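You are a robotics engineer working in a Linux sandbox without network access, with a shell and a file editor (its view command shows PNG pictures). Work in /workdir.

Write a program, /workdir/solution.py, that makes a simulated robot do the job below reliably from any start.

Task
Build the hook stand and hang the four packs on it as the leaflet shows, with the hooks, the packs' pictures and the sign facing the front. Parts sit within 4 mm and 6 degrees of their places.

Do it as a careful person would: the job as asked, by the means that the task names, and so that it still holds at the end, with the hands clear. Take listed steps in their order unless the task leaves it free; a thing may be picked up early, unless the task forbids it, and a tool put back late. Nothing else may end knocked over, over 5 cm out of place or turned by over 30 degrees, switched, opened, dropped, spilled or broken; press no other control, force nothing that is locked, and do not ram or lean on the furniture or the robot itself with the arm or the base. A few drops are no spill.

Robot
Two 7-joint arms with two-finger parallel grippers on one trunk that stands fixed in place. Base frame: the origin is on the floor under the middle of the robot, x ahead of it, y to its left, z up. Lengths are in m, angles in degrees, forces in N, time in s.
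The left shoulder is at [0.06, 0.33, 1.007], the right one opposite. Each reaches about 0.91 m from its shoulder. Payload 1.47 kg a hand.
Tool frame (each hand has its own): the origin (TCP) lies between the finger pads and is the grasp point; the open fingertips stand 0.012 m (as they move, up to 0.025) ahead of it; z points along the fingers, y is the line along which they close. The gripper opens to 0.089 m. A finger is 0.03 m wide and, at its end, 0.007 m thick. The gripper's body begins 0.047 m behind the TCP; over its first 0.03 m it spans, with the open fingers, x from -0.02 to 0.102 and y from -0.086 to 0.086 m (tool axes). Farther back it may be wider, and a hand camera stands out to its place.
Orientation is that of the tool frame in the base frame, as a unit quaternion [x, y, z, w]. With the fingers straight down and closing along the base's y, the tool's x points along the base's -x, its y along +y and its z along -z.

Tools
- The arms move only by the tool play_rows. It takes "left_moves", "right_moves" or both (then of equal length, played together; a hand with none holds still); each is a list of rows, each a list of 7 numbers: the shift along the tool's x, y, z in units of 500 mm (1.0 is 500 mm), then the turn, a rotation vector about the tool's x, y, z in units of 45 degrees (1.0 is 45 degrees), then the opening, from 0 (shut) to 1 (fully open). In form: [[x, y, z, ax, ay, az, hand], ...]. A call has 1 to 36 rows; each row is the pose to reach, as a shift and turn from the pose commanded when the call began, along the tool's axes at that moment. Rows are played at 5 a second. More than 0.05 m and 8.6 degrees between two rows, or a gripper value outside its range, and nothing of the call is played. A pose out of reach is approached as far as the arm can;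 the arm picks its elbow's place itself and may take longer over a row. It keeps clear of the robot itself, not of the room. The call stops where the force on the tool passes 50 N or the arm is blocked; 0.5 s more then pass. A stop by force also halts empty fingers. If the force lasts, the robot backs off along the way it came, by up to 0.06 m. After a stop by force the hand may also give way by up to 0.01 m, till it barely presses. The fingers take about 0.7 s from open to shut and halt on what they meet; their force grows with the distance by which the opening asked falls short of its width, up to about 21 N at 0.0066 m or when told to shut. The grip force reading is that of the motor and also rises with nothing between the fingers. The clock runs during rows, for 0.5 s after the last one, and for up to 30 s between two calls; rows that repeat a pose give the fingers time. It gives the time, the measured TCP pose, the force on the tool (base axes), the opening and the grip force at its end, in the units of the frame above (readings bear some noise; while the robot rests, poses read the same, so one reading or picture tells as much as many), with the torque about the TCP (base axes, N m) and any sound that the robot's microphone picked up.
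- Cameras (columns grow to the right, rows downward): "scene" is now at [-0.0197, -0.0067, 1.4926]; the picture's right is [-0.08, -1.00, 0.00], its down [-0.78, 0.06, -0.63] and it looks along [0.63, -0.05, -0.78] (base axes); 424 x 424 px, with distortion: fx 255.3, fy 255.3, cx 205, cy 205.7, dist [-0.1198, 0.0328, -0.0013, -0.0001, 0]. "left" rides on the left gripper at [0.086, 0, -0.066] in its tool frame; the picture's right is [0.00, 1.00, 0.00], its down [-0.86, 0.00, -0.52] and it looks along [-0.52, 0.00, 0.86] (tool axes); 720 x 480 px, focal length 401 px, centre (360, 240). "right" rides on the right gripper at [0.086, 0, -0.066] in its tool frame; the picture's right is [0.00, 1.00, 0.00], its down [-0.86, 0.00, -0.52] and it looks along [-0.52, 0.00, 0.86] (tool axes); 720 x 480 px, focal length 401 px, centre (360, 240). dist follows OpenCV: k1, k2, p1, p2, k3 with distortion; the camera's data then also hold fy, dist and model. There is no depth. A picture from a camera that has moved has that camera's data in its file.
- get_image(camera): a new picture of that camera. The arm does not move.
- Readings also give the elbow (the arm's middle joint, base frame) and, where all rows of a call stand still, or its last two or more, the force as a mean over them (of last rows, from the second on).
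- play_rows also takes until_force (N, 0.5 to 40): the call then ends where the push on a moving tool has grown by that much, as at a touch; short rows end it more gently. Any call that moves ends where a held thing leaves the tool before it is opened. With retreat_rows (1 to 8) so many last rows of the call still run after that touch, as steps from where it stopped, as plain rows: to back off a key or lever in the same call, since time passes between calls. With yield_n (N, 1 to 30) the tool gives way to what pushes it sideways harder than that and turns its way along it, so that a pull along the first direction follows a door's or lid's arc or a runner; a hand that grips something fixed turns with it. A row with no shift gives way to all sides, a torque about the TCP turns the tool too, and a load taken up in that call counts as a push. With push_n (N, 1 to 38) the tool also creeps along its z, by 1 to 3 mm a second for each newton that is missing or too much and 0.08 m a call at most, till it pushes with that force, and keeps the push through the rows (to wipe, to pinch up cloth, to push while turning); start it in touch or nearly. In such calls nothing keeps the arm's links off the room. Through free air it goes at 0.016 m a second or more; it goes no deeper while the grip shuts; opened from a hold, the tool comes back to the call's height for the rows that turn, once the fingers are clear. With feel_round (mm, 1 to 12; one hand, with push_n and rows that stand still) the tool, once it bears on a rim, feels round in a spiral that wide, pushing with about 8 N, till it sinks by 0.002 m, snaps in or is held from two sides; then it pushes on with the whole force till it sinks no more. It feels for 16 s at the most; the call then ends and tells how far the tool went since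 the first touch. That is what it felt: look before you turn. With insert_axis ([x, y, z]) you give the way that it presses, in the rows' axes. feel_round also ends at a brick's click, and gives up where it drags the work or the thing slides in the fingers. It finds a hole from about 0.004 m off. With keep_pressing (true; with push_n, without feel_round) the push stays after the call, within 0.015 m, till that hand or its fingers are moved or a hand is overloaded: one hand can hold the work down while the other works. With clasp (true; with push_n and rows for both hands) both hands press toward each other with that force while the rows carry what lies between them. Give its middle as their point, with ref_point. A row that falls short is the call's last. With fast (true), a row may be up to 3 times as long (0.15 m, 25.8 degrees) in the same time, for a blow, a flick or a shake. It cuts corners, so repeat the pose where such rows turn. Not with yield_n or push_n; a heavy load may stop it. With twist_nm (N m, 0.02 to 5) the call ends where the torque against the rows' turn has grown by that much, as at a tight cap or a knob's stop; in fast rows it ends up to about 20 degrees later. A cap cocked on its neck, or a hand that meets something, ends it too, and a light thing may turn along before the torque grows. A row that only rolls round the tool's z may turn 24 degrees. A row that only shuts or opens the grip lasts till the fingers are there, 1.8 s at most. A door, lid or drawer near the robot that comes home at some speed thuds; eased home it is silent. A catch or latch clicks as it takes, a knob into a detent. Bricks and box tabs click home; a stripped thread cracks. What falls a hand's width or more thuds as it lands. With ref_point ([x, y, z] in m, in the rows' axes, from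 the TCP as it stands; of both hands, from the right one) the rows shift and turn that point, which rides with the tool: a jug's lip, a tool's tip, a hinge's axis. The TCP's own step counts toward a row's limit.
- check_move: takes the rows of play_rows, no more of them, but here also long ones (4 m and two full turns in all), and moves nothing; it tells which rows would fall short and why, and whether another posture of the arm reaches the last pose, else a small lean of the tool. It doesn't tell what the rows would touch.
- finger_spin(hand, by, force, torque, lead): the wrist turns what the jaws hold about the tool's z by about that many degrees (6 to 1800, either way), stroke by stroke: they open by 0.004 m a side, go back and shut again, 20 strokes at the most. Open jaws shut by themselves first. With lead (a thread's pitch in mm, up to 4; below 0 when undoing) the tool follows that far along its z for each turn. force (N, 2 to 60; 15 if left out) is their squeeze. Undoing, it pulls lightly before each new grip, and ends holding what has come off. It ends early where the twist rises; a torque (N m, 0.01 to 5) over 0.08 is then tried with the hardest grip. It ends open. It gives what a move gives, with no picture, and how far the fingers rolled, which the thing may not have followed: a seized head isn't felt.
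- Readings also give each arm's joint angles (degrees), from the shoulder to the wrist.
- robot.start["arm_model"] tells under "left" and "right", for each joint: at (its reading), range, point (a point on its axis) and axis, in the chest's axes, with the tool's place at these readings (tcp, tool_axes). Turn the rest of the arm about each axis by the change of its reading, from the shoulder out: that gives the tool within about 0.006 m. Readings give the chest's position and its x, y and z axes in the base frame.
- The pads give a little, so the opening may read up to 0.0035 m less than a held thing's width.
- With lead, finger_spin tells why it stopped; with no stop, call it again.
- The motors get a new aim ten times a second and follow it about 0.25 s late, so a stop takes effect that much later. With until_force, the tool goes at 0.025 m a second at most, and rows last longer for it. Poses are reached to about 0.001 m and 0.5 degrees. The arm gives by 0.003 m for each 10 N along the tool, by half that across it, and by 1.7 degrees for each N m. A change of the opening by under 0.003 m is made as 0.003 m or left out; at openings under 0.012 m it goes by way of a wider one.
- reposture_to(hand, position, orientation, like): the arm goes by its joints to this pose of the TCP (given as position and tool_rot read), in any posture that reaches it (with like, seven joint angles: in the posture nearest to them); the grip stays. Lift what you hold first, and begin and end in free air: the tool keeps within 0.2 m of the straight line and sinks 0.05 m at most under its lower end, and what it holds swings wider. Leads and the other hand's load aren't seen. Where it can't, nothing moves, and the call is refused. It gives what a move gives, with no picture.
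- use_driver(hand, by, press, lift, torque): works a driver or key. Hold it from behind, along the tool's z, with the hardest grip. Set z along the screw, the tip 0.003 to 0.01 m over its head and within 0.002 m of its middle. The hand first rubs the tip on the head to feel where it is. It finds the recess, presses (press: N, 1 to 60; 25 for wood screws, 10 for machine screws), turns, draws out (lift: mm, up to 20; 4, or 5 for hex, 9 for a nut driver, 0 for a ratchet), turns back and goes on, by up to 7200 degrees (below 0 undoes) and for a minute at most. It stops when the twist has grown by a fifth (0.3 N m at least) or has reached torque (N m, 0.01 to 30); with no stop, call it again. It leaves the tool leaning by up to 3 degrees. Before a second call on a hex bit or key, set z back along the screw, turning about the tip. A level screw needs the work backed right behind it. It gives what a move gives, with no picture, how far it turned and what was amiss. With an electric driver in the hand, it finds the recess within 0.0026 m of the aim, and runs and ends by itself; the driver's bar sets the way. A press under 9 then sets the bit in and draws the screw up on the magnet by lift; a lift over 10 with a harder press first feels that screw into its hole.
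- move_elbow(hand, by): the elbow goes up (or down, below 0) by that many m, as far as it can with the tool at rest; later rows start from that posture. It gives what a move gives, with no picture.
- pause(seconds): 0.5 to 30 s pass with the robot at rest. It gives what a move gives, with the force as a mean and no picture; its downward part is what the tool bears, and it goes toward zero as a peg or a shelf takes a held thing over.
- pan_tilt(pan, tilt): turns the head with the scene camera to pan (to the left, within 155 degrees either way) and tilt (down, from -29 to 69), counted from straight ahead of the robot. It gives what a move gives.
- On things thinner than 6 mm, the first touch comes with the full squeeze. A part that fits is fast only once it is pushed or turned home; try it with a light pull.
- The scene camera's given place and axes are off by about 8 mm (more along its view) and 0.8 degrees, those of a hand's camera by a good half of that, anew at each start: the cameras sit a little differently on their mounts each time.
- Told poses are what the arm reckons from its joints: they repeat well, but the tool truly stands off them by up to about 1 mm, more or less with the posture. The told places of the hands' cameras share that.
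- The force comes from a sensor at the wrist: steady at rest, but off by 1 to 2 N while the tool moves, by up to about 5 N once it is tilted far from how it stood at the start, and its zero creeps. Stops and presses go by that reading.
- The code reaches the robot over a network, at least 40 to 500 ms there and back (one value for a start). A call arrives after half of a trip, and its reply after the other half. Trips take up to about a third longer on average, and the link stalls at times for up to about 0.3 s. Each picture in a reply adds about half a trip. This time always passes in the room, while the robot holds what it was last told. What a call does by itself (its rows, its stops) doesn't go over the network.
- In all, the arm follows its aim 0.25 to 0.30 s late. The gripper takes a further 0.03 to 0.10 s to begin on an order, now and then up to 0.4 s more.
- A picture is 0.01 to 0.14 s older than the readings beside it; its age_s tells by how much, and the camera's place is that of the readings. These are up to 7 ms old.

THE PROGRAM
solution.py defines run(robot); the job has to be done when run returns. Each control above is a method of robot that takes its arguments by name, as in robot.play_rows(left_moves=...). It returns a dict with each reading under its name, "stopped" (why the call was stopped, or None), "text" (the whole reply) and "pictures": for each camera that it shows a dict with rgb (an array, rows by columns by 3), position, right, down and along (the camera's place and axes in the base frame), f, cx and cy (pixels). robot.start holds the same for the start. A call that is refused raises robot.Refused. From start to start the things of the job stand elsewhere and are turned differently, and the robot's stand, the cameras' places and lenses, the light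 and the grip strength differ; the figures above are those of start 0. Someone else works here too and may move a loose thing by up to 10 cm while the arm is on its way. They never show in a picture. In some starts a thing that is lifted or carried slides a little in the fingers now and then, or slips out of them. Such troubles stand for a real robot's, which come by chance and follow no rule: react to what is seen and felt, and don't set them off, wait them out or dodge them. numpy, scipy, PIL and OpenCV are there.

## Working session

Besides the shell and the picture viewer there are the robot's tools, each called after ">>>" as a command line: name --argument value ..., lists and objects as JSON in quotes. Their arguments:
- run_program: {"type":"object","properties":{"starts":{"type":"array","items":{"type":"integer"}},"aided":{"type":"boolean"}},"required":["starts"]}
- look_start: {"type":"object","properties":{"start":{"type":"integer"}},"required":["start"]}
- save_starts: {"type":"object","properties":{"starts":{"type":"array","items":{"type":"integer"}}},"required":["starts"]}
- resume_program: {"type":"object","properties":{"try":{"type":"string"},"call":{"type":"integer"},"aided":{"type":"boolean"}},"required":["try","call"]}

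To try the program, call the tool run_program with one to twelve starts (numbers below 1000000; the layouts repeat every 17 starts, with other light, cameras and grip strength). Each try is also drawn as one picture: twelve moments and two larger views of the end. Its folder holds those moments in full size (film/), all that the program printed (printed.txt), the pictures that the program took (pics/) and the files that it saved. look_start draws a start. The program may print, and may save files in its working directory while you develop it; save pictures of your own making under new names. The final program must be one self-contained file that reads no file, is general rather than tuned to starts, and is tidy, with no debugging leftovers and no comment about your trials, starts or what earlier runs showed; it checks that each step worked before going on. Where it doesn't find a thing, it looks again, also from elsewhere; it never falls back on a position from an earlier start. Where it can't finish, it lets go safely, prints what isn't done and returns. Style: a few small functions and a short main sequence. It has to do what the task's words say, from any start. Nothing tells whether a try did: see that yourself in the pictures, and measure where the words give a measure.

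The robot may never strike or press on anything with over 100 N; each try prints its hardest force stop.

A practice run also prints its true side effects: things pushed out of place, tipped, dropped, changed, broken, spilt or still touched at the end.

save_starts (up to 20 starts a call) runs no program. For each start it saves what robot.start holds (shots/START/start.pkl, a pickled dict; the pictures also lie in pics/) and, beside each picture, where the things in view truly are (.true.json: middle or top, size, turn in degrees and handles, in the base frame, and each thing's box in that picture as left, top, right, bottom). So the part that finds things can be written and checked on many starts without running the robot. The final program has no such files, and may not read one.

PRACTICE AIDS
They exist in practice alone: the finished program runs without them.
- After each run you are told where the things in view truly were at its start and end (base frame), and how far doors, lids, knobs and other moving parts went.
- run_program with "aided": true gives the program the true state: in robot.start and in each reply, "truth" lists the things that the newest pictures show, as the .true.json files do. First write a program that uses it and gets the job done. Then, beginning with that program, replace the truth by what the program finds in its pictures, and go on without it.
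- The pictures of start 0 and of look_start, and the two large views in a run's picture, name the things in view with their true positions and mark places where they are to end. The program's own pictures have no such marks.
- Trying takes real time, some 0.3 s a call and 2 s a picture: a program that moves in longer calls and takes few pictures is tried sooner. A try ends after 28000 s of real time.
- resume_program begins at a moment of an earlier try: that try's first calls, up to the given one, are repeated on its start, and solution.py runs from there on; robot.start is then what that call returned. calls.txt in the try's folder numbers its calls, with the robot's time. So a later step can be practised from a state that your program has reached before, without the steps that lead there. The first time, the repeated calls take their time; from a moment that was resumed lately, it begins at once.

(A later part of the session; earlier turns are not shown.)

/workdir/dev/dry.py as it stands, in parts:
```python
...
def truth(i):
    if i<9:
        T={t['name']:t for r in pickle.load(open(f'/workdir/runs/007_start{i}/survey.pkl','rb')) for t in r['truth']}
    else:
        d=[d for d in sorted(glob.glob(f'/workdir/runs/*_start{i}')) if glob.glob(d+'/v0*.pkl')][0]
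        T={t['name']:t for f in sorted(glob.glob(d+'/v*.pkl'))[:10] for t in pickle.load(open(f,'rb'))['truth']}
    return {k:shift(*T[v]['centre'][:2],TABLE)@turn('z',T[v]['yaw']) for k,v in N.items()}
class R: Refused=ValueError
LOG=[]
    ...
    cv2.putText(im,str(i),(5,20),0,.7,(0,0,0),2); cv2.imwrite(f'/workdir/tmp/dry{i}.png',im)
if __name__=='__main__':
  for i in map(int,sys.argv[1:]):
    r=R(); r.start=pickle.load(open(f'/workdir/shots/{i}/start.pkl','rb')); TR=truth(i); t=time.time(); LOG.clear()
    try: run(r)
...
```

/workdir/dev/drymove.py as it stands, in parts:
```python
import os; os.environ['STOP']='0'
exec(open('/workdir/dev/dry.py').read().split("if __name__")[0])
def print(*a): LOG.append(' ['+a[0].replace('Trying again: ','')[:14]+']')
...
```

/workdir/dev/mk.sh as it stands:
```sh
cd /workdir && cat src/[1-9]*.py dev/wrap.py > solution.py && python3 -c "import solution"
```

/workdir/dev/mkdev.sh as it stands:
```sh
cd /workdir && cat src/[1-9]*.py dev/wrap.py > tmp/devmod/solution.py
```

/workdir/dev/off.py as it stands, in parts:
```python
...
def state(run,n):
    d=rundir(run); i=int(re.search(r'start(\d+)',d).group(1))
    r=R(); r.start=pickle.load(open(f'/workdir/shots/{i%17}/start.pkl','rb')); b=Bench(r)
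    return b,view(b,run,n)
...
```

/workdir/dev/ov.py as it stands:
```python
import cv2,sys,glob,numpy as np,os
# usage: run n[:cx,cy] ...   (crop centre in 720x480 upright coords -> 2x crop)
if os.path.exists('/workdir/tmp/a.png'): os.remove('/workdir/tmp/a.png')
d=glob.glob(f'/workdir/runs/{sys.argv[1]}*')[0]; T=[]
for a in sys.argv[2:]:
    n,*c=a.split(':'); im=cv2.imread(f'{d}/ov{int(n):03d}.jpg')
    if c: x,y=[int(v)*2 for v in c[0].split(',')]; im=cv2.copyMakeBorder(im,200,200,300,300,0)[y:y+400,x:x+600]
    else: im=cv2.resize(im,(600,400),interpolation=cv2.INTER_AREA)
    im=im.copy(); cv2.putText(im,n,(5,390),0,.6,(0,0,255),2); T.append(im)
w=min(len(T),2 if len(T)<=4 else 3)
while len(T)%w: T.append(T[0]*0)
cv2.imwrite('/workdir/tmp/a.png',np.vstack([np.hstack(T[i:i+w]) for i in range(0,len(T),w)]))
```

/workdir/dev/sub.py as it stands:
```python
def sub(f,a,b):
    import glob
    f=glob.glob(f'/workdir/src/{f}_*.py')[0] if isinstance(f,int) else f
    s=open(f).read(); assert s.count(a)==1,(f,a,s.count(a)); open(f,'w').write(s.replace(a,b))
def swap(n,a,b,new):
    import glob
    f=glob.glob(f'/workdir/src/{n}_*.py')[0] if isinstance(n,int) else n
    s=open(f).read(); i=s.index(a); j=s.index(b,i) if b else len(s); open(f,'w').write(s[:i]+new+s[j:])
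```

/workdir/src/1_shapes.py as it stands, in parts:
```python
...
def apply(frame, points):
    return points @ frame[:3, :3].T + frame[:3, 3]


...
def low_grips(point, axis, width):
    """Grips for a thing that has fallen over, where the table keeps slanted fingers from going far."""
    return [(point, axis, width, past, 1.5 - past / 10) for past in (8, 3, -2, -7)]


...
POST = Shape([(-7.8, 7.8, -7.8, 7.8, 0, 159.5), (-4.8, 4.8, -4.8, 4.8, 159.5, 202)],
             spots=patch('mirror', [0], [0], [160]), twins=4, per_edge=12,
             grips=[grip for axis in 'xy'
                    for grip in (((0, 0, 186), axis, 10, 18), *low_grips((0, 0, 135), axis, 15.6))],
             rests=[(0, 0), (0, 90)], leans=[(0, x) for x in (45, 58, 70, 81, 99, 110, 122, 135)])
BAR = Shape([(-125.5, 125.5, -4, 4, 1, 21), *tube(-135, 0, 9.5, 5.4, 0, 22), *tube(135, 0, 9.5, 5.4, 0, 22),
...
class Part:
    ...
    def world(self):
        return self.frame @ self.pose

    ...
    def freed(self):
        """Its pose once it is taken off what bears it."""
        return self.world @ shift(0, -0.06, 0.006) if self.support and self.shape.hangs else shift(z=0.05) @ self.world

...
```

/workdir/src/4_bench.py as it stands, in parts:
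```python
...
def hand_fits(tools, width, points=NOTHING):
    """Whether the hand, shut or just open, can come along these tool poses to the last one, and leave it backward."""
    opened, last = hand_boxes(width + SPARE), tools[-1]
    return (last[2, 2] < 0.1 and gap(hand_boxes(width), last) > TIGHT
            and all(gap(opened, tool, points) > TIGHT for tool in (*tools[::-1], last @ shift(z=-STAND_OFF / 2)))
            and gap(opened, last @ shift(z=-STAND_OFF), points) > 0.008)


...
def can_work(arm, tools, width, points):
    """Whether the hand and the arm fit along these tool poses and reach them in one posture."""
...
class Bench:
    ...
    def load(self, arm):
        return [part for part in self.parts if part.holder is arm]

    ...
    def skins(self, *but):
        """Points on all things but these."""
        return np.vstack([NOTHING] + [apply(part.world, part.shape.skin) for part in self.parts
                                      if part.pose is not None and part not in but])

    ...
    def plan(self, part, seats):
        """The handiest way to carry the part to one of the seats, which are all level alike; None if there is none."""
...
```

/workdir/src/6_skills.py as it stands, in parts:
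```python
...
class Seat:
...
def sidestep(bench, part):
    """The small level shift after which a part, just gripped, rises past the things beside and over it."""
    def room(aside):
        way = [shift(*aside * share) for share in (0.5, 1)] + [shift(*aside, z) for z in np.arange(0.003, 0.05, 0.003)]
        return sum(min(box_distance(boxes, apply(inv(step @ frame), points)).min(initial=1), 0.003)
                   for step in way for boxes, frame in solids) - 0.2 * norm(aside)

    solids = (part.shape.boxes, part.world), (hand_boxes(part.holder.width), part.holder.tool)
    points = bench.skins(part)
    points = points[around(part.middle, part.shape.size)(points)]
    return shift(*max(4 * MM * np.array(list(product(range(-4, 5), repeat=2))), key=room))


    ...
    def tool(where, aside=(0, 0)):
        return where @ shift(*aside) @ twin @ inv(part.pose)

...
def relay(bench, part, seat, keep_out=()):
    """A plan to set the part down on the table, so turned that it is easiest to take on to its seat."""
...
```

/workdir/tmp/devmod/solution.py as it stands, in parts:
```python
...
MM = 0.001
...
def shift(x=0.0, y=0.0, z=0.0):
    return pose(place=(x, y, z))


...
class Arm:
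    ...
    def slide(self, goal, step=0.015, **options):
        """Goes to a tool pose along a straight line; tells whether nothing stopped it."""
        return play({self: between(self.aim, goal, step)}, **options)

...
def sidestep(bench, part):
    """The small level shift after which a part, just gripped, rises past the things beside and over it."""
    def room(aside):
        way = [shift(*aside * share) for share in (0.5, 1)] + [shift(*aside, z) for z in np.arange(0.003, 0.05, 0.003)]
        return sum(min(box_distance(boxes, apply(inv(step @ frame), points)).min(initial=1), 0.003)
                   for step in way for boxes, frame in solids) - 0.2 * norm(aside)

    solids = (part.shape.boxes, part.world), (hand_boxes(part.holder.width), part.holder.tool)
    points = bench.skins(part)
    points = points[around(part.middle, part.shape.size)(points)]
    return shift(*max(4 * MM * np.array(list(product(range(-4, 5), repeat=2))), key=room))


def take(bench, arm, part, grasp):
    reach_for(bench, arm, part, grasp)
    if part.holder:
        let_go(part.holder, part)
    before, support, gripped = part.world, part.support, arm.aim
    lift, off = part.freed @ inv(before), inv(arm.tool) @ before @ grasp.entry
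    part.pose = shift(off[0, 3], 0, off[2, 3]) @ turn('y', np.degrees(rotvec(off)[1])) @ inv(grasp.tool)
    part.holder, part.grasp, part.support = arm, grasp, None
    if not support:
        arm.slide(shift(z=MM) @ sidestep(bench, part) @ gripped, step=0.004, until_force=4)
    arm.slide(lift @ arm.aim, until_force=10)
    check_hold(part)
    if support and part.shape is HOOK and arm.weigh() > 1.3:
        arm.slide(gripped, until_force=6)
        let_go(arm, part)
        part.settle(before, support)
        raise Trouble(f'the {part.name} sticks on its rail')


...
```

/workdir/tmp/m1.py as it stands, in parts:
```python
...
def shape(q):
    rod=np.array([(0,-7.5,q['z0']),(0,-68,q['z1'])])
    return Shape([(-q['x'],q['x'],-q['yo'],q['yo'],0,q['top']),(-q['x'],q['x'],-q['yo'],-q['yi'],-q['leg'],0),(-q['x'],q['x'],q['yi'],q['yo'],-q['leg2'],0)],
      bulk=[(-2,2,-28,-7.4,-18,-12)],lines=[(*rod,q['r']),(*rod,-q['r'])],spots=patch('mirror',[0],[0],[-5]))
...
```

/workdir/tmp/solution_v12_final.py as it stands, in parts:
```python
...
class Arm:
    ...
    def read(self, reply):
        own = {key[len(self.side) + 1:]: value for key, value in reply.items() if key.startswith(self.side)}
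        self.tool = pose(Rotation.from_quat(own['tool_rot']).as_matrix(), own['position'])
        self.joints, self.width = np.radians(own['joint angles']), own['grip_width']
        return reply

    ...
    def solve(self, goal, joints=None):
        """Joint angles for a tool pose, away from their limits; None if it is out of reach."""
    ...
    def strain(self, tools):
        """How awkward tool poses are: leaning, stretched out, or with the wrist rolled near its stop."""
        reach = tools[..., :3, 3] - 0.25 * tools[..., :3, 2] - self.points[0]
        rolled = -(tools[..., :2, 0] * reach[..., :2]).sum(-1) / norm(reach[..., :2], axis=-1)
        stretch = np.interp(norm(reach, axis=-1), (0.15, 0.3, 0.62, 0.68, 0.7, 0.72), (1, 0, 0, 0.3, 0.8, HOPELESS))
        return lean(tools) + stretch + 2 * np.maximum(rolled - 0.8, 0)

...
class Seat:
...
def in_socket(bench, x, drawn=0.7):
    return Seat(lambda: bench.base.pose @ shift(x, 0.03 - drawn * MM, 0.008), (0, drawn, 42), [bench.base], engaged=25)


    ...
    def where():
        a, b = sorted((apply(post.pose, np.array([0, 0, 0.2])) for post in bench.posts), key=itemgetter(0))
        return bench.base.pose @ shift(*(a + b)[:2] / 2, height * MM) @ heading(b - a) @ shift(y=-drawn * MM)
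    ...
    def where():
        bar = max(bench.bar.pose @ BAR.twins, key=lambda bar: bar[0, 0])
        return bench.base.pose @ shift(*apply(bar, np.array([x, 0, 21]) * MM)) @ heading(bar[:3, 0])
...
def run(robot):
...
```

```bash
cd /workdir && cat > tmp/t.py <<'E'
exec(open('/workdir/dev/dry.py').read().split("if __name__")[0])
_ss=sidestep
def sidestep(b,p):
    t=time.time(); r=_ss(b,p); LOG.append('<%d,%d %.1fs>'%(*np.rint(r[:2,3]*1000),time.time()-t)); return r
for i in range(17):
    r=R(); r.start=pickle.load(open(f'/workdir/shots/{i}/start.pkl','rb')); TR=truth(i); t=time.time(); LOG.clear()
    try: run(r)
    except Exception as e: LOG.append('< FAIL '+repr(e))
    _p(i,''.join(l for l in LOG if l[0]=='<'),'%.0fs'%(time.time()-t),flush=True)
E
OMP_NUM_THREADS=1 timeout 560 python3 tmp/t.py
```

```text
0 <0,0 0.5s><0,0 1.0s><0,0 0.1s><0,0 0.1s><0,0 0.9s><0,0 0.1s><0,0 0.1s><0,0 0.0s><0,0 0.3s><0,0 0.3s> 60s
1 <0,0 1.1s><0,0 0.7s><0,0 0.1s><0,0 0.0s><0,0 0.1s><0,0 0.0s><0,0 1.0s> 29s
2 <0,0 1.1s><0,0 0.5s><0,0 0.3s><0,0 0.1s><0,0 0.1s><0,0 0.0s><0,0 1.5s> 34s
3 <0,0 1.2s><0,0 1.8s><0,0 0.3s><0,0 1.1s><0,0 0.1s><0,0 0.2s><0,0 0.1s><0,0 0.0s><0,0 0.4s> 61s
4 <0,0 1.0s><0,0 0.6s><0,0 0.1s><0,0 0.1s><0,0 0.3s><0,0 0.1s><0,0 1.3s> 35s
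5 <0,0 0.8s><0,0 0.8s><0,0 0.7s><0,0 0.0s><0,0 0.1s><0,0 0.1s><0,0 0.1s><0,0 0.0s><0,0 0.0s> 44s
6 <0,0 0.8s><0,0 1.0s><0,0 0.7s><0,0 0.1s><0,0 0.2s><0,0 0.1s><0,0 0.0s><0,0 0.0s> 37s
7 <0,0 0.6s><0,0 0.8s><0,0 1.0s><0,0 0.1s><0,0 0.1s><0,0 0.1s><0,0 0.1s><0,0 0.0s> 41s
8 <0,0 0.9s><0,0 1.0s><0,0 0.3s><0,0 0.7s><0,0 0.3s><0,0 0.0s><0,0 0.1s><0,0 0.1s><0,0 0.1s><0,0 0.0s> 72s
9 <0,0 2.0s><0,0 0.3s><0,0 0.1s><0,0 0.1s><0,0 0.4s><0,0 1.3s> 39s
10 <0,0 1.1s><0,0 0.9s><0,0 0.1s><0,0 0.0s><0,0 0.1s><0,0 0.0s><0,0 0.0s><0,0 1.2s> 51s
11 <0,0 1.6s><0,0 0.2s><0,0 0.1s><0,0 0.2s><0,0 0.0s><0,0 1.4s> 23s
```

```bash
cd /workdir && cat > tmp/e.py <<'E'
exec(open('dev/sub.py').read())
sub(6,"    return shift(*max(4 * MM * np.array(list(product(range(-4, 5), repeat=2))), key=room))","    return max(4 * MM * np.array(list(product(range(-4, 5), repeat=2))), key=room)")
sub(6,"""    if not support:
        arm.slide(shift(z=MM) @ sidestep(bench, part) @ gripped, step=0.004, until_force=4)""","""    if not support and (aside := sidestep(bench, part)).any():
        arm.slide(shift(*aside, MM) @ gripped, step=0.004, until_force=4)""")
E
python3 tmp/e.py; cat dev/inj.sh; echo "post_1 hook_2 green purple" > tmp/inject.txt; sh dev/mk.sh; cat dev/inject.py >> solution.py; cat tmp/mv_base.txt | cut -c1-170
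```

```text
cd /workdir; for d in runs/$1*; do echo "== $d"; grep -E '^DROP|^PLACED|^FAILED|Trying|^Stopped|^END|Error|^RESULT' $d/printed.txt | grep -v 'injected' | sed 's/Trying again: /  T /; s/  */ /g' | cut -c1-${2:-75} | uniq -c | sed 's/^ *1 //; s/^ *//' ; done
0 base TOTAL 0 12
```

>>> run_program --starts '[71,72,73,74,75,76]' --aided true

```text
start 71: the program ran to its end; ended at 1498 s after 783 calls; force stops 0; side effects: none; picture: runs/057_start71/film.png
truly, at the start (base frame, m): stand base middle [0.671, -0.057, 0.765], turned 94.0 degrees; stand post middle [0.832, 0.27, 0.853], turned -111.0 degrees; stand post middle [0.8, 0.186, 0.853], turned -111.0 degrees; cross bar middle [0.565, 0.0, 0.753], turned -90.0 degrees; display hook middle [0.744, 0.333, 0.78], turned -111.0 degrees; display hook middle [0.727, 0.288, 0.78], turned -111.0 degrees; display hook middle [0.71, 0.243, 0.78], turned -111.0 degrees; display hook middle [0.693, 0.199, 0.78], turned -111.0 degrees; hair tie pack middle [0.491, -0.237, 0.788], turned 62.0 degrees; dental floss pack middle [0.759, -0.309, 0.788], turned -100.0 degrees; plaster pack middle [0.558, -0.195, 0.788], turned -110.0 degrees; lip balm pack middle [0.762, -0.399, 0.788], turned -113.0 degrees; offer sign middle [0.484, -0.023, 0.769], turned 81.0 degrees
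truly, at the end (base frame, m): stand base middle [0.58, -0.083, 0.765], turned 113.0 degrees; stand post middle [0.606, -0.218, 0.849], turned -157.0 degrees; stand post middle [0.499, 0.03, 0.849], turned -157.0 degrees; cross bar middle [0.554, -0.094, 0.921], turned -67.0 degrees; display hook middle [0.543, 0.008, 0.919], turned 113.0 degrees; display hook middle [0.569, -0.052, 0.919], turned 113.0 degrees; display hook middle [0.595, -0.112, 0.919], turned 113.0 degrees; display hook middle [0.621, -0.173, 0.919], turned 113.0 degrees; hair tie pack middle [0.628, -0.171, 0.874], turned 113.0 degrees; dental floss pack middle [0.602, -0.11, 0.874], turned 113.0 degrees; plaster pack middle [0.576, -0.05, 0.874], turned 113.0 degrees; lip balm pack middle [0.548, 0.011, 0.874], turned 114.0 degrees; offer sign middle [0.555, -0.094, 0.959], turned 113.0 degrees

start 72: the program ran to its end; ended at 1417 s after 771 calls; force stops 0; side effects: none; picture: runs/057_start72/film.png
truly, at the start (base frame, m): stand base middle [0.754, -0.1, 0.765], turned 105.0 degrees; stand post middle [0.572, 0.316, 0.853], turned -90.0 degrees; stand post middle [0.573, 0.226, 0.853], turned -90.0 degrees; cross bar middle [0.544, -0.12, 0.753], turned -78.0 degrees; display hook middle [0.467, 0.342, 0.78], turned -90.0 degrees; display hook middle [0.467, 0.294, 0.78], turned -90.0 degrees; display hook middle [0.467, 0.246, 0.78], turned -90.0 degrees; display hook middle [0.468, 0.198, 0.78], turned -90.0 degrees; hair tie pack middle [0.594, -0.38, 0.788], turned 106.0 degrees; dental floss pack middle [0.613, -0.27, 0.788], turned -97.0 degrees; plaster pack middle [0.543, -0.332, 0.788], turned -69.0 degrees; lip balm pack middle [0.736, -0.363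, 0.788], turned -69.0 degrees; offer sign middle [0.379, -0.015, 0.769], turned -94.0 degrees; parts board middle [0.513, 0.27, 0.765], turned -90.0 degrees
truly, at the end (base frame, m): stand base middle [0.532, -0.07, 0.765], turned 71.0 degrees; stand post middle [0.46, -0.189, 0.849], turned -109.0 degrees; stand post middle [0.548, 0.067, 0.849], turned -109.0 degrees; cross bar middle [0.505, -0.061, 0.921], turned -109.0 degrees; display hook middle [0.566, 0.022, 0.919], turned 71.0 degrees; display hook middle [0.544, -0.041, 0.919], turned 71.0 degrees; display hook middle [0.523, -0.103, 0.919], turned 71.0 degrees; display hook middle [0.502, -0.165, 0.919], turned 71.0 degrees; hair tie pack middle [0.509, -0.167, 0.874], turned 71.0 degrees; dental floss pack middle [0.53, -0.106, 0.874], turned 71.0 degrees; plaster pack middle [0.549, -0.042, 0.874], turned 71.0 degrees; lip balm pack middle [0.571, 0.021, 0.874], turned 71.0 degrees; offer sign middle [0.506, -0.062, 0.959], turned 71.0 degrees

start 73: the program ran to its end; ended at 1130 s after 449 calls; force stops 0; side effects: none; picture: runs/057_start73/film.png
truly, at the start (base frame, m): stand base middle [0.744, -0.132, 0.765], turned 99.0 degrees; stand post middle [0.754, 0.279, 0.853], turned -66.0 degrees; stand post middle [0.791, 0.197, 0.853], turned -66.0 degrees; cross bar middle [0.575, -0.186, 0.753], turned -84.0 degrees; display hook middle [0.646, 0.26, 0.78], turned -66.0 degrees; display hook middle [0.666, 0.216, 0.78], turned -66.0 degrees; display hook middle [0.686, 0.172, 0.78], turned -66.0 degrees; display hook middle [0.706, 0.129, 0.78], turned -66.0 degrees; hair tie pack middle [0.733, -0.49, 0.788], turned -50.0 degrees; dental floss pack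 middle [0.681, -0.363, 0.788], turned -106.0 degrees; plaster pack middle [0.562, -0.383, 0.788], turned -87.0 degrees; lip balm pack middle [0.791, -0.385, 0.788], turned -105.0 degrees; offer sign middle [0.487, -0.107, 0.769], turned 80.0 degrees; parts board middle [0.717, 0.213, 0.765], turned -66.0 degrees
truly, at the end (base frame, m): stand base middle [0.562, -0.102, 0.765], turned 97.0 degrees; stand post middle [0.754, 0.279, 0.853], turned -66.0 degrees; stand post middle [0.849, 0.2, 0.758], turned -54.0 degrees; cross bar middle [0.6, -0.643, 0.753], turned -30.0 degrees; display hook middle [0.646, 0.26, 0.78], turned -66.0 degrees; display hook middle [0.666, 0.216, 0.78], turned -66.0 degrees; display hook middle [0.686, 0.172, 0.78], turned -66.0 degrees; display hook middle [0.706, 0.129, 0.781], turned -66.0 degrees; hair tie pack middle [0.733, -0.49, 0.788], turned -50.0 degrees; dental floss pack middle [0.681, -0.363, 0.788], turned -106.0 degrees; plaster pack middle [0.562, -0.383, 0.788], turned -87.0 degrees; lip balm pack middle [0.791, -0.385, 0.788], turned -105.0 degrees; offer sign middle [0.6, -0.563, 0.769], turned 150.0 degrees

start 74: the program ran to its end; ended at 1057 s after 632 calls; force stops 0; side effects: none; picture: runs/057_start74/film.png
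truly, at the start (base frame, m): stand base middle [0.645, -0.096, 0.765], turned 80.0 degrees; stand post middle [0.526, 0.31, 0.853], turned -64.0 degrees; stand post middle [0.565, 0.229, 0.853], turned -64.0 degrees; cross bar middle [0.511, -0.202, 0.753], turned -87.0 degrees; display hook middle [0.42, 0.289, 0.78], turned -64.0 degrees; display hook middle [0.44, 0.246, 0.78], turned -64.0 degrees; display hook middle [0.461, 0.203, 0.78], turned -64.0 degrees; display hook middle [0.482, 0.159, 0.78], turned -64.0 degrees; hair tie pack middle [0.447, -0.411, 0.788], turned -77.0 degrees; dental floss pack middle [0.589, -0.305, 0.788], turned -130.0 degrees; plaster pack middle [0.537, -0.392, 0.788], turned 158.0 degrees; lip balm pack middle [0.678, -0.365, 0.788], turned -68.0 degrees; offer sign middle [0.394, -0.144, 0.769], turned -101.0 degrees; parts board middle [0.492, 0.244, 0.765], turned -64.0 degrees
truly, at the end (base frame, m): stand base middle [0.526, -0.087, 0.765], turned 40.0 degrees; stand post middle [0.404, -0.152, 0.849], turned -50.0 degrees; stand post middle [0.61, 0.023, 0.849], turned -50.0 degrees; cross bar middle [0.507, -0.065, 0.921], turned -140.0 degrees; display hook middle [0.602, -0.025, 0.919], turned 40.0 degrees; display hook middle [0.552, -0.068, 0.919], turned 40.0 degrees; display hook middle [0.503, -0.109, 0.919], turned 40.0 degrees; display hook middle [0.451, -0.153, 0.919], turned 40.0 degrees; hair tie pack middle [0.455, -0.157, 0.874], turned 40.0 degrees; dental floss pack middle [0.508, -0.115, 0.874], turned 40.0 degrees; plaster pack middle [0.556, -0.073, 0.874], turned 40.0 degrees; lip balm pack middle [0.604, -0.027, 0.874], turned 40.0 degrees; offer sign middle [0.508, -0.066, 0.959], turned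 40.0 degrees

start 75: the program ran to its end; ended at 1574 s after 897 calls; force stops 0; side effects: none; picture: runs/057_start75/film.png
truly, at the start (base frame, m): stand base middle [0.673, -0.027, 0.765], turned -145.0 degrees; stand post middle [0.649, 0.325, 0.853], turned -117.0 degrees; stand post middle [0.607, 0.245, 0.853], turned -117.0 degrees; cross bar middle [0.46, -0.124, 0.753], turned -96.0 degrees; display hook middle [0.568, 0.398, 0.78], turned -117.0 degrees; display hook middle [0.546, 0.355, 0.78], turned -117.0 degrees; display hook middle [0.524, 0.313, 0.78], turned -117.0 degrees; display hook middle [0.502, 0.27, 0.78], turned -117.0 degrees; hair tie pack middle [0.531, -0.414, 0.788], turned -143.0 degrees; dental floss pack middle [0.626, -0.219, 0.788], turned -63.0 degrees; plaster pack middle [0.449, -0.35, 0.788], turned -136.0 degrees; lip balm pack middle [0.716, -0.31, 0.788], turned -93.0 degrees; offer sign middle [0.387, -0.09, 0.769], turned -82.0 degrees; parts board middle [0.575, 0.313, 0.765], turned -117.0 degrees
truly, at the end (base frame, m): stand base middle [0.518, 0.019, 0.765], turned -107.0 degrees; stand post middle [0.584, 0.139, 0.849], turned -107.0 degrees; stand post middle [0.507, -0.119, 0.849], turned -107.0 degrees; cross bar middle [0.545, 0.01, 0.921], turned -107.0 degrees; display hook middle [0.487, -0.075, 0.919], turned -107.0 degrees; display hook middle [0.507, -0.012, 0.919], turned -107.0 degrees; display hook middle [0.525, 0.051, 0.919], turned -107.0 degrees; display hook middle [0.545, 0.115, 0.919], turned -107.0 degrees; hair tie pack middle [0.538, 0.117, 0.874], turned -106.0 degrees; dental floss pack middle [0.519, 0.053, 0.874], turned -107.0 degrees; plaster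 pack middle [0.499, -0.009, 0.874], turned -107.0 degrees; lip balm pack middle [0.482, -0.073, 0.874], turned -107.0 degrees; offer sign middle [0.544, 0.01, 0.959], turned -107.0 degrees; parts board middle [0.532, 0.415, 0.765], turned -106.0 degrees

start 76: the program ran to its end; ended at 1645 s after 907 calls; force stops 0; side effects: none; picture: runs/057_start76/film.png
truly, at the start (base frame, m): stand base middle [0.741, 0.127, 0.765], turned 77.0 degrees; stand post middle [0.693, 0.453, 0.853], turned -124.0 degrees; stand post middle [0.643, 0.379, 0.853], turned -124.0 degrees; cross bar middle [0.587, 0.093, 0.753], turned 101.0 degrees; display hook middle [0.622, 0.535, 0.78], turned -124.0 degrees; display hook middle [0.595, 0.496, 0.78], turned -124.0 degrees; display hook middle [0.568, 0.456, 0.78], turned -124.0 degrees; display hook middle [0.541, 0.416, 0.78], turned -124.0 degrees; hair tie pack middle [0.53, -0.18, 0.788], turned -53.0 degrees; dental floss pack middle [0.661, -0.097, 0.788], turned -97.0 degrees; plaster pack middle [0.59, -0.09, 0.788], turned -109.0 degrees; lip balm pack middle [0.703, -0.298, 0.788], turned 72.0 degrees; offer sign middle [0.505, 0.102, 0.769], turned -91.0 degrees; parts board middle [0.619, 0.45, 0.765], turned -124.0 degrees
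truly, at the end (base frame, m): stand base middle [0.565, 0.123, 0.765], turned 76.0 degrees; stand post middle [0.504, -0.001, 0.849], turned -104.0 degrees; stand post middle [0.569, 0.261, 0.849], turned -14.0 degrees; cross bar middle [0.538, 0.129, 0.921], turned -104.0 degrees; display hook middle [0.591, 0.217, 0.919], turned 76.0 degrees; display hook middle [0.575, 0.153, 0.919], turned 76.0 degrees; display hook middle [0.559, 0.091, 0.919], turned 76.0 degrees; display hook middle [0.543, 0.025, 0.919], turned 76.0 degrees; hair tie pack middle [0.549, 0.023, 0.874], turned 76.0 degrees; dental floss pack middle [0.565, 0.089, 0.874], turned 76.0 degrees; plaster pack middle [0.581, 0.152, 0.874], turned 76.0 degrees; lip balm pack middle [0.596, 0.217, 0.874], turned 76.0 degrees; offer sign middle [0.539, 0.129, 0.959], turned 76.0 degrees
```

```bash
cd /workdir && sh dev/inj.sh 057 | grep -v PLACED; cat tmp/mv_base.txt | cut -c1-170
```

```text
== runs/057_start71
T the base is not where it was.
DROP post 1 0.20 [747.8 136.8 914.7]
DROP hook 2 0.36 [680.1 128.7 918.6]
T the fingers did not get hold of the hook 2.
DROP green pack 0.50 [687.7 6.2 936.2]
DROP purple pack 0.01 [ 758.1 -398.8 841.1]
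RESULT OK post 1,0,0/0/1 post 1,0,0/0/1 bar 0,-2,0/0/1 hook 0,-1,-1/0/4 hoo
END calls 781 real 1488 cpu 196
== runs/057_start72
DROP post 1 0.12 [568.2 225.9 929.7]
T the fingers did not get hold of the cross bar.
DROP hook 2 0.65 [ 533.9 -4.1 1066.9]
DROP green pack 0.62 [ 607.2 -189.8 933.4]
DROP purple pack 0.68 [ 685.2 -122.3 882.7]
RESULT OK post -1,-1,0/0/1 post 0,-1,0/0/1 bar 0,-2,0/0/2 hook -1,-2,-1/0/5
END calls 768 real 1350 cpu 172
== runs/057_start73
DROP post 1 0.29 [739.7 147.4 952.7]
13  T no grasp takes the post 1 toward its place.
FAILED post 1 the post 1 could not be put in its place
Stopped: the post 1 could not be put in its place. Not done: post 1, post 2
RESULT BAD post 400,-352,-91/29/98 post 220,-267,4/17/0 bar -542,-2,-168/53
END calls 447 real 1390 cpu 402
== runs/057_start74
DROP post 1 0.12 [562.1 228.8 922.5]
DROP hook 2 0.65 [529.9 47.4 970. ]
DROP green pack 0.62 [ 567.9 -213.8 900. ]
DROP purple pack 0.68 [ 670.5 -164.3 866.5]
RESULT OK post 0,-1,0/0/0 post 0,-1,0/0/1 bar 0,-1,0/0/1 hook -1,-1,-1/0/4 
END calls 630 real 1058 cpu 114
== runs/057_start75
DROP post 1 0.20 [ 607.8 243.2 1075.5]
T the hook 1 is not where it was.
T the hook 2 is not where it was.
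DROP hook 2 0.36 [539.2 277.5 943.3]
T the hook 3 is not where it was.
T the hook 4 is not where it was.
DROP green pack 0.50 [ 539.5 -14.3 1036.4]
DROP purple pack 0.01 [ 713.3 -308.2 846.8]
RESULT OK post 1,-1,0/0/0 post 0,-1,0/0/0 bar 1,-2,0/0/1 hook -1,-1,-1/0/4 
END calls 895 real 1703 cpu 324
== runs/057_start76
DROP post 1 0.12 [634.8 379.6 947.7]
DROP hook 2 0.77 [ 538.6 124.6 1089.8]
DROP green pack 0.02 [659.1 -96.3 852.5]
T the green pack is not where it was.
DROP purple pack 0.05 [ 694.4 -287.6 838.8]
RESULT OK post 0,-1,0/0/1 post 0,-1,0/0/1 bar -1,-2,0/0/2 hook -1,-2,-1/0/4
END calls 904 real 1728 cpu 326
0 base TOTAL 0 12
1 base TOTAL 0 9
2 base TOTAL 0 4
3 base TOTAL 0 5
4 base TOTAL 0 14
5 base TOTAL 0 8
6 base TOTAL 0 7
7 base TOTAL 0 7
```

```bash
cd /workdir && grep -E 'DROP|LOCATE|located|PLAN|rying|PLACED|fit hook.*UNSEEN|best board' runs/057_start75/printed.txt | sed -n 6,60p | cut -c1-170; python3 dev/ov.py 057_start73 $(ls runs/057_start73/v*.pkl | tail -n 2 | sed 's/.*\/v//; s/.pkl//' | tr '\n' ' ')
```

```text
#82 PLAN base right w 25 at [-130.6   30.    52.1] tilt -20 cam [ 0.9  0.  -0.3] cost 0.0 cpu 36
#93 LOCATE base
  #103 located, moved [-5.9 -1.1 -0. ][-0.  -0.  -0.3] err [-1.   0.4 -0. ] yaw 0.3 tilt 0.0/0
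#103 PLAN post 2 left w 10 at [ -0.   -0.  192.9] tilt -0 cam [-0.  1.  0.] cost 0.0 cpu 37
PLACED post 2
#134 PLAN post 1 left w 10 at [ -0.   -1.2 192.8] tilt 10 cam [-0.   1.   0.2] cost 0.0 cpu 39
DROP post 1 0.20 [ 607.8  243.2 1075.5]
Trying again: injected drop.
#149 LOCATE base
  #159 located, moved [-0.2  0.3  0.1][-0.  0. -0.] err [-1.2 -0.1  0.6] yaw 0.3 tilt 0.1/0
#159 LOCATE post 1
  #264 located, moved [ -74.2  -15.3 -223.6][   0.2    0.4 -166.5] err [-0.2  0.1 -1. ] yaw 0.5 tilt 0.1/0
#264 PLAN post 1 left w 10 at [  0.    1.2 192.8] tilt 10 cam [-0.  -1.   0.2] cost 0.0 cpu 159
PLACED post 1
#310 PLAN cross bar right w 8 at [-2.9  0.  29.5] tilt -10 cam [-1.   0.  -0.2] cost 0.0 cpu 163
PLACED cross bar
#343 PLAN hook 1 left w 15 at [-0.  0. 14.] tilt -0 cam [-1.  0. -0.] cost 0.0 cpu 168
  v349 fit hook 1 moved [ 0.  0. -0.][-0. -0.  0.] agree 0.00 err [-15.9 -44.8   0.3] yaw -10.4 tilt 2.5/3 UNSEEN
Trying again: the hook 1 is not where it was.
#349 LOCATE board
  v357 best board 2 0.09 [572.9 315.5 765.2] err [ -7.1 -51.5   0.2] yaw -11.5 tilt 0.1/0 cpu 169
  v354 best board 2 0.80 [579.5 368.3 765. ] err [-0.5  1.3 -0. ] yaw 0.3 tilt 0.0/0 cpu 170
  #357 located, moved [-51.2 -20.3  -0.1][ 0.   0.1 10.7] err [-0.5  1.3 -0. ] yaw 0.3 tilt 0.0/0
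#357 LOCATE hook 1
  #365 located, moved [-0.3  0.   0. ][0.6 0.1 0.1] err [-0.6  1.1 -1.1] yaw 0.5 tilt 3.7/3
#365 PLAN hook 1 left w 15 at [-0.  0. 14.] tilt 0 cam [-1.  0. -0.] cost 0.0 cpu 172
PLACED hook 1
#390 PLAN hook 2 left w 15 at [-0.  0. 14.] tilt 0 cam [-1.  0. -0.] cost 0.0 cpu 174
  v396 fit hook 2 moved [0. 0. 0.][0. 0. 0.] agree 0.08 err [ 14.9 -13.6  -0.8] yaw -0.1 tilt 3.3/2 UNSEEN
Trying again: the hook 2 is not where it was.
#396 LOCATE board
  v404 best board 2 0.13 [578.9 367.9 764.9] err [ 14.9 -14.1  -0.1] yaw 1.8 tilt 0.0/0 cpu 175
  v401 best board 2 0.85 [564.2 383.5 765. ] err [ 0.2  1.5 -0. ] yaw 0.1 tilt 0.0/0 cpu 177
  #404 located, moved [-10.1 -19.   -0. ][ 0.  -0.  -0.2] err [ 0.2  1.5 -0. ] yaw 0.1 tilt 0.0/0
#404 LOCATE hook 2
  #412 located, moved [ 0.1  0.4 -0.5][ 0.3 -0.4 -0. ] err [-0.3  0.9 -1.7] yaw 0.4 tilt 4.0/2
#412 PLAN hook 2 left w 15 at [-0.  0. 14.] tilt -0 cam [-1.  0. -0.] cost 0.0 cpu 178
DROP hook 2 0.36 [539.2 277.5 943.3]
Trying again: injected drop.
#427 LOCATE base
  #435 located, moved [-0.5 -0.2 -0.5][-0.   0.  -0.2] err [-0.8  0.5  0.6] yaw 0.2 tilt 0.1/0
#435 LOCATE hook 2
  #473 located, moved [   4.7   96.9 -207.9][-125.6   19.2  127.3] err [-0.3  0.7  0.6] yaw 5.8 tilt 90.6/90
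#473 PLAN hook 2 left w 15 at [-23.5   0.   -1.5] tilt 20 cam [-0.3  0.  -0.9] cost 0.7 cpu 228
#492 LOCATE hook 2
  #550 located, moved [ -8.   -1.7 -15.3][ -1.6 -23.7   8.9] err [ 0.2  1.5 -0.2] yaw -0.3 tilt 8.9/7
#550 PLAN hook 2 left w 15 at [-0.  0. 14.] tilt 5 cam [-1.  0. -0.] cost 0.0 cpu 274
PLACED hook 2
#573 PLAN hook 3 left w 15 at [-3.1  0.  13.7] tilt -10 cam [-1.   0.  -0.2] cost 0.0 cpu 277
  v578 fit hook 3 moved [ 0. -0.  0.][-0. -0.  0.] agree 0.14 err [ 15.6 -14.7  -0.5] yaw 0.1 tilt 3.1/2 UNSEEN
Trying again: the hook 3 is not where it was.
#578 LOCATE board
  v586 best board 2 0.16 [564.2 385.1 764.9] err [ 15.2 -12.9  -0.1] yaw 0.2 tilt 0.0/0 cpu 278
  v583 best board 2 0.84 [548.6 399.3 764.6] err [-0.4  1.3 -0.4] yaw -0.2 tilt 0.0/0 cpu 280
  #586 located, moved [-10.6 -19.6  -0.4][-0.  -0.  -0.2] err [-0.4  1.3 -0.4] yaw -0.2 tilt 0.0/0
```

View /workdir/tmp/a.png

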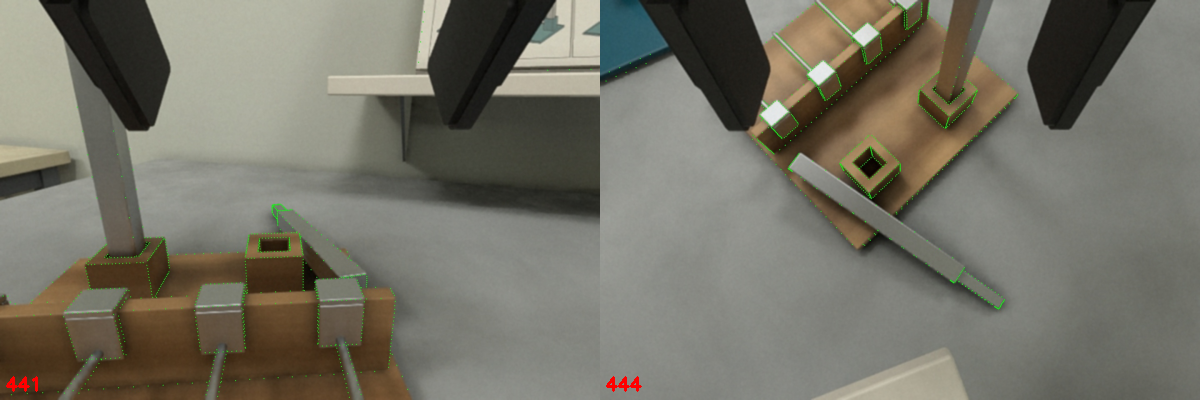

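```bash
cd /workdir && cat > tmp/t.py <<'E'
import pickle,glob
last=None
for f in sorted(glob.glob('/workdir/runs/057_start75/v*.pkl')):
    D=pickle.load(open(f,'rb'))
    for t in D['truth']:
        if t['name']=='parts board':
            c=[round(x*1000) for x in t['centre'][:2]]
            if c!=last: print('\n',c,t['yaw'],end=' ')
            last=c; print(f[-7:-4],end=' ')
E
python3 tmp/t.py; echo; sed -n '/^#365 PLAN/,/^#396/p' runs/057_start75/printed.txt | cut -c1-150; grep -E 'LOCATE|located|play_rows' runs/057_start73/printed.txt | tail -n 42 | grep -v base | cut -c1-130 | head -24
```

```text
 [575, 313] -117.0 004 007 010 013 048 079 087 100 103 107 116 119 122 124 128 130 134 140 156 164 167 170 173 176 179 182 185 188 191 194 197 200 203 207 210 213 216 219 222 225 228 231 234 237 
 [565, 342] -119.0 240 
 [570, 350] -118.0 243 
 [580, 376] -104.0 246 249 252 255 258 261 264 268 
 [580, 367] -107.0 307 310 325 328 331 333 337 339 343 349 354 357 362 365 369 
 [564, 382] -107.0 379 382 386 390 396 401 404 409 412 416 
 [549, 398] -107.0 432 441 446 449 452 455 458 461 464 467 470 473 478 487 492 497 500 503 506 509 512 515 518 521 524 527 530 533 536 539 541 544 547 550 554 562 565 569 573 578 583 586 591 594 598 
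 [532, 414] -106.0 625 630 633 638 641 645 
 [532, 415] -106.0 672 681 684 688 692 698 721 728 731 735 744 747 751 755 761 776 785 788 792 802 805 809 813 819 830 833 837 841 845 848 851 854 859 868 
#365 PLAN hook 1 left w 15 at [-0.  0. 14.] tilt 0 cam [-1.  0. -0.] cost 0.0 cpu 172
  v369 fit hook 1 moved [ 1.5  0.6 -0. ][-0. -0.  0.] agree 0.82 err [-0.4 -0.5 -1. ] yaw 0.5 tilt 3.7/3 
  #371 play_rows left {'until_force': 5} f [-0.6 -0.3 -0.2] w 29.2 T [ 7. -9.  1.]  
  #373 play_rows left {'until_force': 4} f [-0.8  0.1 -0.2] w 14.8 T [ 4. -3.  0.]  
  #374 play_rows left {'until_force': 10} f [-0.6 -0.2 -0.4] w 14.8 T [ 4. -9.  2.]  
  v379 fit base moved [-0.7  0.5  0. ][-0. -0.  0.] agree 0.78 err [-1.   0.2  0.9] yaw 0.4 tilt 0.1/0 
  v379 fit cross bar moved [0.4 0.3 0.3][-0.1  0.2 -0. ] agree 0.91 err [0.  0.2 0.8] yaw 0.4 tilt 0.4/0 
  v379 track hook 1 moved [ 0.2 -0.1  0.2][-0.1 -0.   0. ] agree 0.91 err [-0.4 -0.6 -0.5] yaw 0.2 tilt 0.4/1  
  #380 play_rows left {'until_force': 8} f [-0.4 -0.3 -0.4] w 14.8 T [ 4. -6.  1.]  
  v382 fit base moved [0.2 0.4 0. ][-0. -0.  0.] agree 0.79 err [-0.7 -0.   1. ] yaw 0.4 tilt 0.1/0 
  v382 fit cross bar moved [0.1 0.1 0.1][ 0.1  0.  -0. ] agree 0.89 err [0.3 0.1 1. ] yaw 0.4 tilt 0.3/0 
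  v382 track hook 1 moved [ 0. -0.  0.][ 0.  0. -0.] agree 0.93 err [-0.1 -1.  -0.9] yaw 0.3 tilt 0.3/1  
  #383 play_rows left {'until_force': 8} f [-0.4 -0.2 -0.3] w 14.8 T [ 4. -5.  1.]  
  #384 play_rows left {'until_force': 5} f [-0.6  0.1  2.8] w 14.8 T [ 1. -7.  1.]  
  v386 fit base moved [ 0.  -0.   0.1][-0. -0.  0.] agree 0.63 err [-0.7 -0.1  1.1] yaw 0.4 tilt 0.1/0 
  v386 fit cross bar moved [ 0.1 -0.1 -0.1][ 0.3 -0.  -0.2] agree 0.71 err [0.4 0.  1. ] yaw 0.3 tilt 0.2/0 
  v386 track hook 1 moved [ 0. -0.  0.][-0. -0.  0.] agree 0.89 err [-0.3 -1.1  0.1] yaw 0.3 tilt 0.2/1  
  misfit hook 1 0.8 0.1deg [ 0.7  0.  -0.4]
  v390 fit hook 1 moved [-0.2 -0.4 -0. ][-0.   0.2  0.3] agree 0.88 err [ 0.9 -0.3  0.1] yaw 0.6 tilt 2.4/2 
  misfit hook 1 1.3 2.5deg [-0.2 -0.4 -0. ]
  misfit hook 1 0.4 0.3deg [-0.2 -0.4 -0. ]
PLACED hook 1
#390 PLAN hook 2 left w 15 at [-0.  0. 14.] tilt 0 cam [-1.  0. -0.] cost 0.0 cpu 174
  v396 fit hook 2 moved [0. 0. 0.][0. 0. 0.] agree 0.08 err [ 14.9 -13.6  -0.8] yaw -0.1 tilt 3.3/2 UNSEEN
Trying again: the hook 2 is not where it was.
#396 LOCATE board
#202 LOCATE post 1
  #214 located, moved [0.2 0.  0. ][-0. -0.  0.] err [-0.   0.2  0.3] yaw -0.5 tilt 97.3/98
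  #225 located, moved [ 0.1 -0.1 -0. ][-0.  0.  0.] err [ 0.3 -0.6  0.7] yaw 0.1 tilt 0.2/0
#225 LOCATE post 1
  #237 located, moved [-0.2 -0.  -0. ][-0.   0.1 -0.1] err [-0.   0.1  0.3] yaw -0.5 tilt 97.3/98
  #248 located, moved [-0.  0. -0.][-0. -0.  0.] err [ 0.2 -0.7  0.7] yaw 0.1 tilt 0.2/0
#248 LOCATE post 1
  #260 located, moved [0.3 0.  0. ][ 0.  -0.1  0.2] err [-0.   0.2  0.3] yaw -0.6 tilt 97.4/98
  #271 located, moved [-0.  -0.1 -0.1][-0. -0. -0.] err [ 0.3 -0.7  0.6] yaw 0.1 tilt 0.3/0
#271 LOCATE post 1
  #283 located, moved [-0.4 -0.   0. ][-0.   0.2 -0.3] err [0.1 0.1 0.3] yaw -0.4 tilt 97.3/98
  #294 located, moved [-0.1  0.1  0.3][-0.  0.  0.] err [ 0.2 -0.8  0.9] yaw 0.1 tilt 0.3/0
#294 LOCATE post 1
  #306 located, moved [ 0.3  0.  -0.1][ 0.1 -0.1  0.3] err [-0.   0.1  0.2] yaw -0.6 tilt 97.4/98
  #317 located, moved [ 0.1 -0.  -0.1][-0.  0. -0.] err [ 0.2 -0.7  0.8] yaw 0.1 tilt 0.3/0
#317 LOCATE post 1
  #329 located, moved [-0.  -0.1  0. ][-0.   0.   0.1] err [-0.   0.1  0.2] yaw -0.6 tilt 97.4/98
  #340 located, moved [ 0.  -0.1 -0.2][-0. -0.  0.] err [ 0.3 -0.7  0.7] yaw 0.1 tilt 0.3/0
#340 LOCATE post 1
  #352 located, moved [-0.1  0.   0. ][ 0.   0.1 -0.2] err [0.  0.1 0.2] yaw -0.5 tilt 97.4/98
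  #363 located, moved [ 0. -0.  0.][-0.  0.  0.] err [ 0.3 -0.7  0.7] yaw 0.1 tilt 0.3/0
#363 LOCATE post 1
  #375 located, moved [ 0.3 -0.   0. ][-0.  -0.1  0.6] err [-0.   0.2  0.2] yaw -0.7 tilt 97.4/98
  #386 located, moved [0.  0.1 0. ][-0. -0. -0.] err [ 0.2 -0.7  0.7] yaw 0.1 tilt 0.3/0
```

```bash
cd /workdir && cat > tmp/e.py <<'E'
exec(open('dev/sub.py').read())
sub(6,"    if not support and (aside := sidestep(bench, part)).any():","    if part.shape.is_long and before[2, 2] < 0.5 and (aside := sidestep(bench, part)).any():")
sub(6,"The small level shift after which a part, just gripped, rises past the things beside and over it.","The small level shift after which a fallen part, just gripped, rises past the things beside and over it.")
sub(1,"""             grips=[grip for axis in 'xy'
                    for grip in (((0, 0, 186), axis, 10, 18), *low_grips((0, 0, 135), axis, 15.6))],""",
"""             grips=[grip for axis in 'xy'
                    for grip in (((0, 0, 186), axis, 10, 18), *low_grips((0, 0, 135), axis, 15.6),
                                 *(((0, 0, z), axis, 15.6, 3, 2.5) for z in (16, 45)))],""")
E
python3 tmp/e.py; sh dev/mkdev.sh; cat dev/off.py dev/rs.sh dev/resume.py dev/dryfall.sh; grep -l 'sticks on' runs/*/printed.txt; grep -n -E 'LOCATE|located|DROP' runs/057_start73/printed.txt | sed -n 3,10p | cut -c1-120
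```

```text
import pickle,sys,time,re,glob
sys.path.insert(0,'/workdir/tmp/devmod')
import solution as S
from solution import *
class R: pass
def rundir(run): return f'/workdir/runs/{run[:-1]}' if run[-1]=='/' else sorted(glob.glob(f'/workdir/runs/{run}*'))[0]
def state(run,n):
    d=rundir(run); i=int(re.search(r'start(\d+)',d).group(1))
    r=R(); r.start=pickle.load(open(f'/workdir/shots/{i%17}/start.pkl','rb')); b=Bench(r)
    return b,view(b,run,n)
def view(b,run,n,poses=True):
    d=rundir(run)
    D=pickle.load(open(f'{d}/v{n:03d}.pkl','rb')); A={a.side:a for a in b.arms}; P={p.name:p for p in b.parts}
    a=A[D['side']]; a.width,a.mount,a.told_mount,a.grey=D['width'],D['mount'],D['told_mount'],D['grey']
    if poses:
        for name,T,h,s in D['parts']: P[name].pose,P[name].holder,P[name].support=T,A.get(h),P.get(s)
    v=View(a,D['picture'],b.parts); a.tool=a.aim=v.tool; v.n=n; S.TRUTH[:]=D['truth']; q=a.solve(a.tool)
    if q is not None: a.joints=q
    return v
def hits(v,p,box,s=3):
    im=cv2.resize(np.uint8(v.image)[...,::-1],None,fx=s,fy=s,interpolation=cv2.INTER_CUBIC); P,Nn=v.model_edges(p,v.parts)
    ok=abs(v.edge_offsets(P,Nn,2.5))<np.maximum(1.3,.5*MM*v.focal/P[:,2]); U=v.pixels(P)
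    for u,o in zip(U,ok): cv2.circle(im,tuple(int(round(a)) for a in (u+.5)*s-.5),2,(0,255,0) if o else (0,0,255),-1)
    c=(U.min(0)+U.max(0))/2*s
    return cv2.getRectSubPix(im,box,tuple(c))[::-1,::-1]
cd /workdir; echo "$@" > tmp/resume.txt; sh dev/mk.sh; cat dev/resume.py >> solution.py; python3 -c "import solution"

# ======== resume: state of view N of RUN, then the normal run
_RUN, _VIEW = open('/workdir/tmp/resume.txt').read().split()[:2]
def survey(b):
    restore(b, _RUN, int(_VIEW))
    for p in b.parts:
        if p.holder and not has_hold(p.holder, p.grasp): p.settle(p.world)
    for name in open('/workdir/tmp/resume.txt').read().split()[2:]: locate(b, [p for p in b.parts if p.name == name.replace('_', ' ')][0])
def read_leaflet(b): return [b.packs[k] for k in (0, 2, 1, 3)]
_bring_base = bring_base
def bring_base(b):
    if len(b.stand()) == 1: _bring_base(b)
LIMIT[0] = 5000
cd /workdir; K=$1; N=$2; shift 2; echo "$@" | tr ' ' '\n' | OMP_NUM_THREADS=1 xargs -P2 -I{} sh -c "python3 dev/dryfall.py {} $K $N > tmp/df{} 2>&1"
for i in "$@"; do cat tmp/df$i; done | sort -s -k2,4
25:#96 LOCATE base
27:  #104 located, moved [-0.5 -0.6  0.4][-0.1  0.  -0.1] err [0.7 0.  0.4] yaw -0.0 tilt 0.1/0
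33:DROP post 1 0.29 [739.7 147.4 952.7]
35:#120 LOCATE base
37:  #130 located, moved [-0.6  0.5  0.2][-0.1 -0.   0.1] err [ 0.3 -0.7  0.6] yaw 0.1 tilt 0.1/0
38:#130 LOCATE post 1
52:  #171 located, moved [ 15.9  23.2 -80.6][  14.3 -127.2 -110.9] err [0.1 0.2 0.2] yaw -0.4 tilt 97.4/98
54:#171 LOCATE base
```

```bash
cd /workdir && cat > tmp/t.py <<'E'
exec(open('/workdir/dev/off.py').read())
b,v=state('057_start73/',444)
for a in b.arms: a.joints=a.solve(a.rest); a.tool=a.aim=a.rest
p=b.posts[0]; print(p.middle*1000,apply(p.world,np.array([0,0,.016]))*1000,len(POST.grasps))
for x in (.135,-.135):
    seat=in_socket(b,x); t=time.time()
    print(b.plan(p,[seat]),time.time()-t)
    try:
        r=relay(b,p,seat); print(r.cost,r.arm.side,r.grasp.tool[:3,3]*1000,(p.world@r.grasp.entry)[:3,2],r.seat.where()[:3,3]*1000,time.time()-t)
    except Exception as e: print(e,time.time()-t)
pts=b.skins(p); import collections; C=collections.Counter()
for g in POST.grasps:
    if g.cost>=2.5 and g.tool[2,3]<.08:
        T=p.world@g.entry
        k='table' if not hand_fits([T],g.width) else 'things' if not hand_fits([p.freed@g.entry,T],g.width,pts) else 'reach' if not any(can_work(a,[p.freed@g.entry,T],g.width,pts) for a in b.arms) else 'ok'
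        C[k]+=1
        if k in('ok','reach'): print(k,g.tool[:3,3]*1000,T[:3,2],'%.1f'%g.cost,[round(float(a.strain(T)),1) for a in b.arms]) if C[k]<8 else 0
print(C)
E
OMP_NUM_THREADS=1 timeout 500 python3 tmp/t.py
```

```text
[848.9 200.1 758.2] [780.5 150.9 769.2] 3540
None 0.14789891242980957
no grasp takes the post 1 toward its place 23.128096103668213
None 0.14557623863220215
no grasp takes the post 1 toward its place 21.384283542633057
reach [ 0.  20.7  8.5] [-0.   0.4 -0.9] 4.1 [7.1, 7.1]
reach [ 0.  20.7  8.5] [-0.   0.4 -0.9] 4.1 [7.1, 7.5]
reach [ 0. 19.  5.] [ 0.2  0.4 -0.9] 3.3 [6.7, 7.2]
reach [ 0. 19.  5.] [ 0.1  0.5 -0.9] 4.1 [7.2, 7.2]
reach [ 0. 19.  5.] [ 0.2  0.4 -0.9] 3.3 [6.7, 7.4]
reach [ 0. 19.  5.] [ 0.1  0.5 -0.9] 4.1 [7.2, 7.5]
ok [ 0.  16.8  1.9] [ 0.4  0.3 -0.8] 2.5 [0.5, 7.3]
ok [ 0.  16.8  1.9] [ 0.3  0.4 -0.8] 3.3 [1.1, 7.3]
reach [ 0.  16.8  1.9] [ 0.2  0.5 -0.8] 4.1 [7.4, 7.4]
ok [ 0.  16.8  1.9] [ 0.4  0.3 -0.8] 2.5 [0.5, 7.4]
ok [ 0.  16.8  1.9] [ 0.3  0.4 -0.8] 3.3 [1.1, 7.4]
Counter({'table': 858, 'things': 210, 'reach': 8, 'ok': 4})
```

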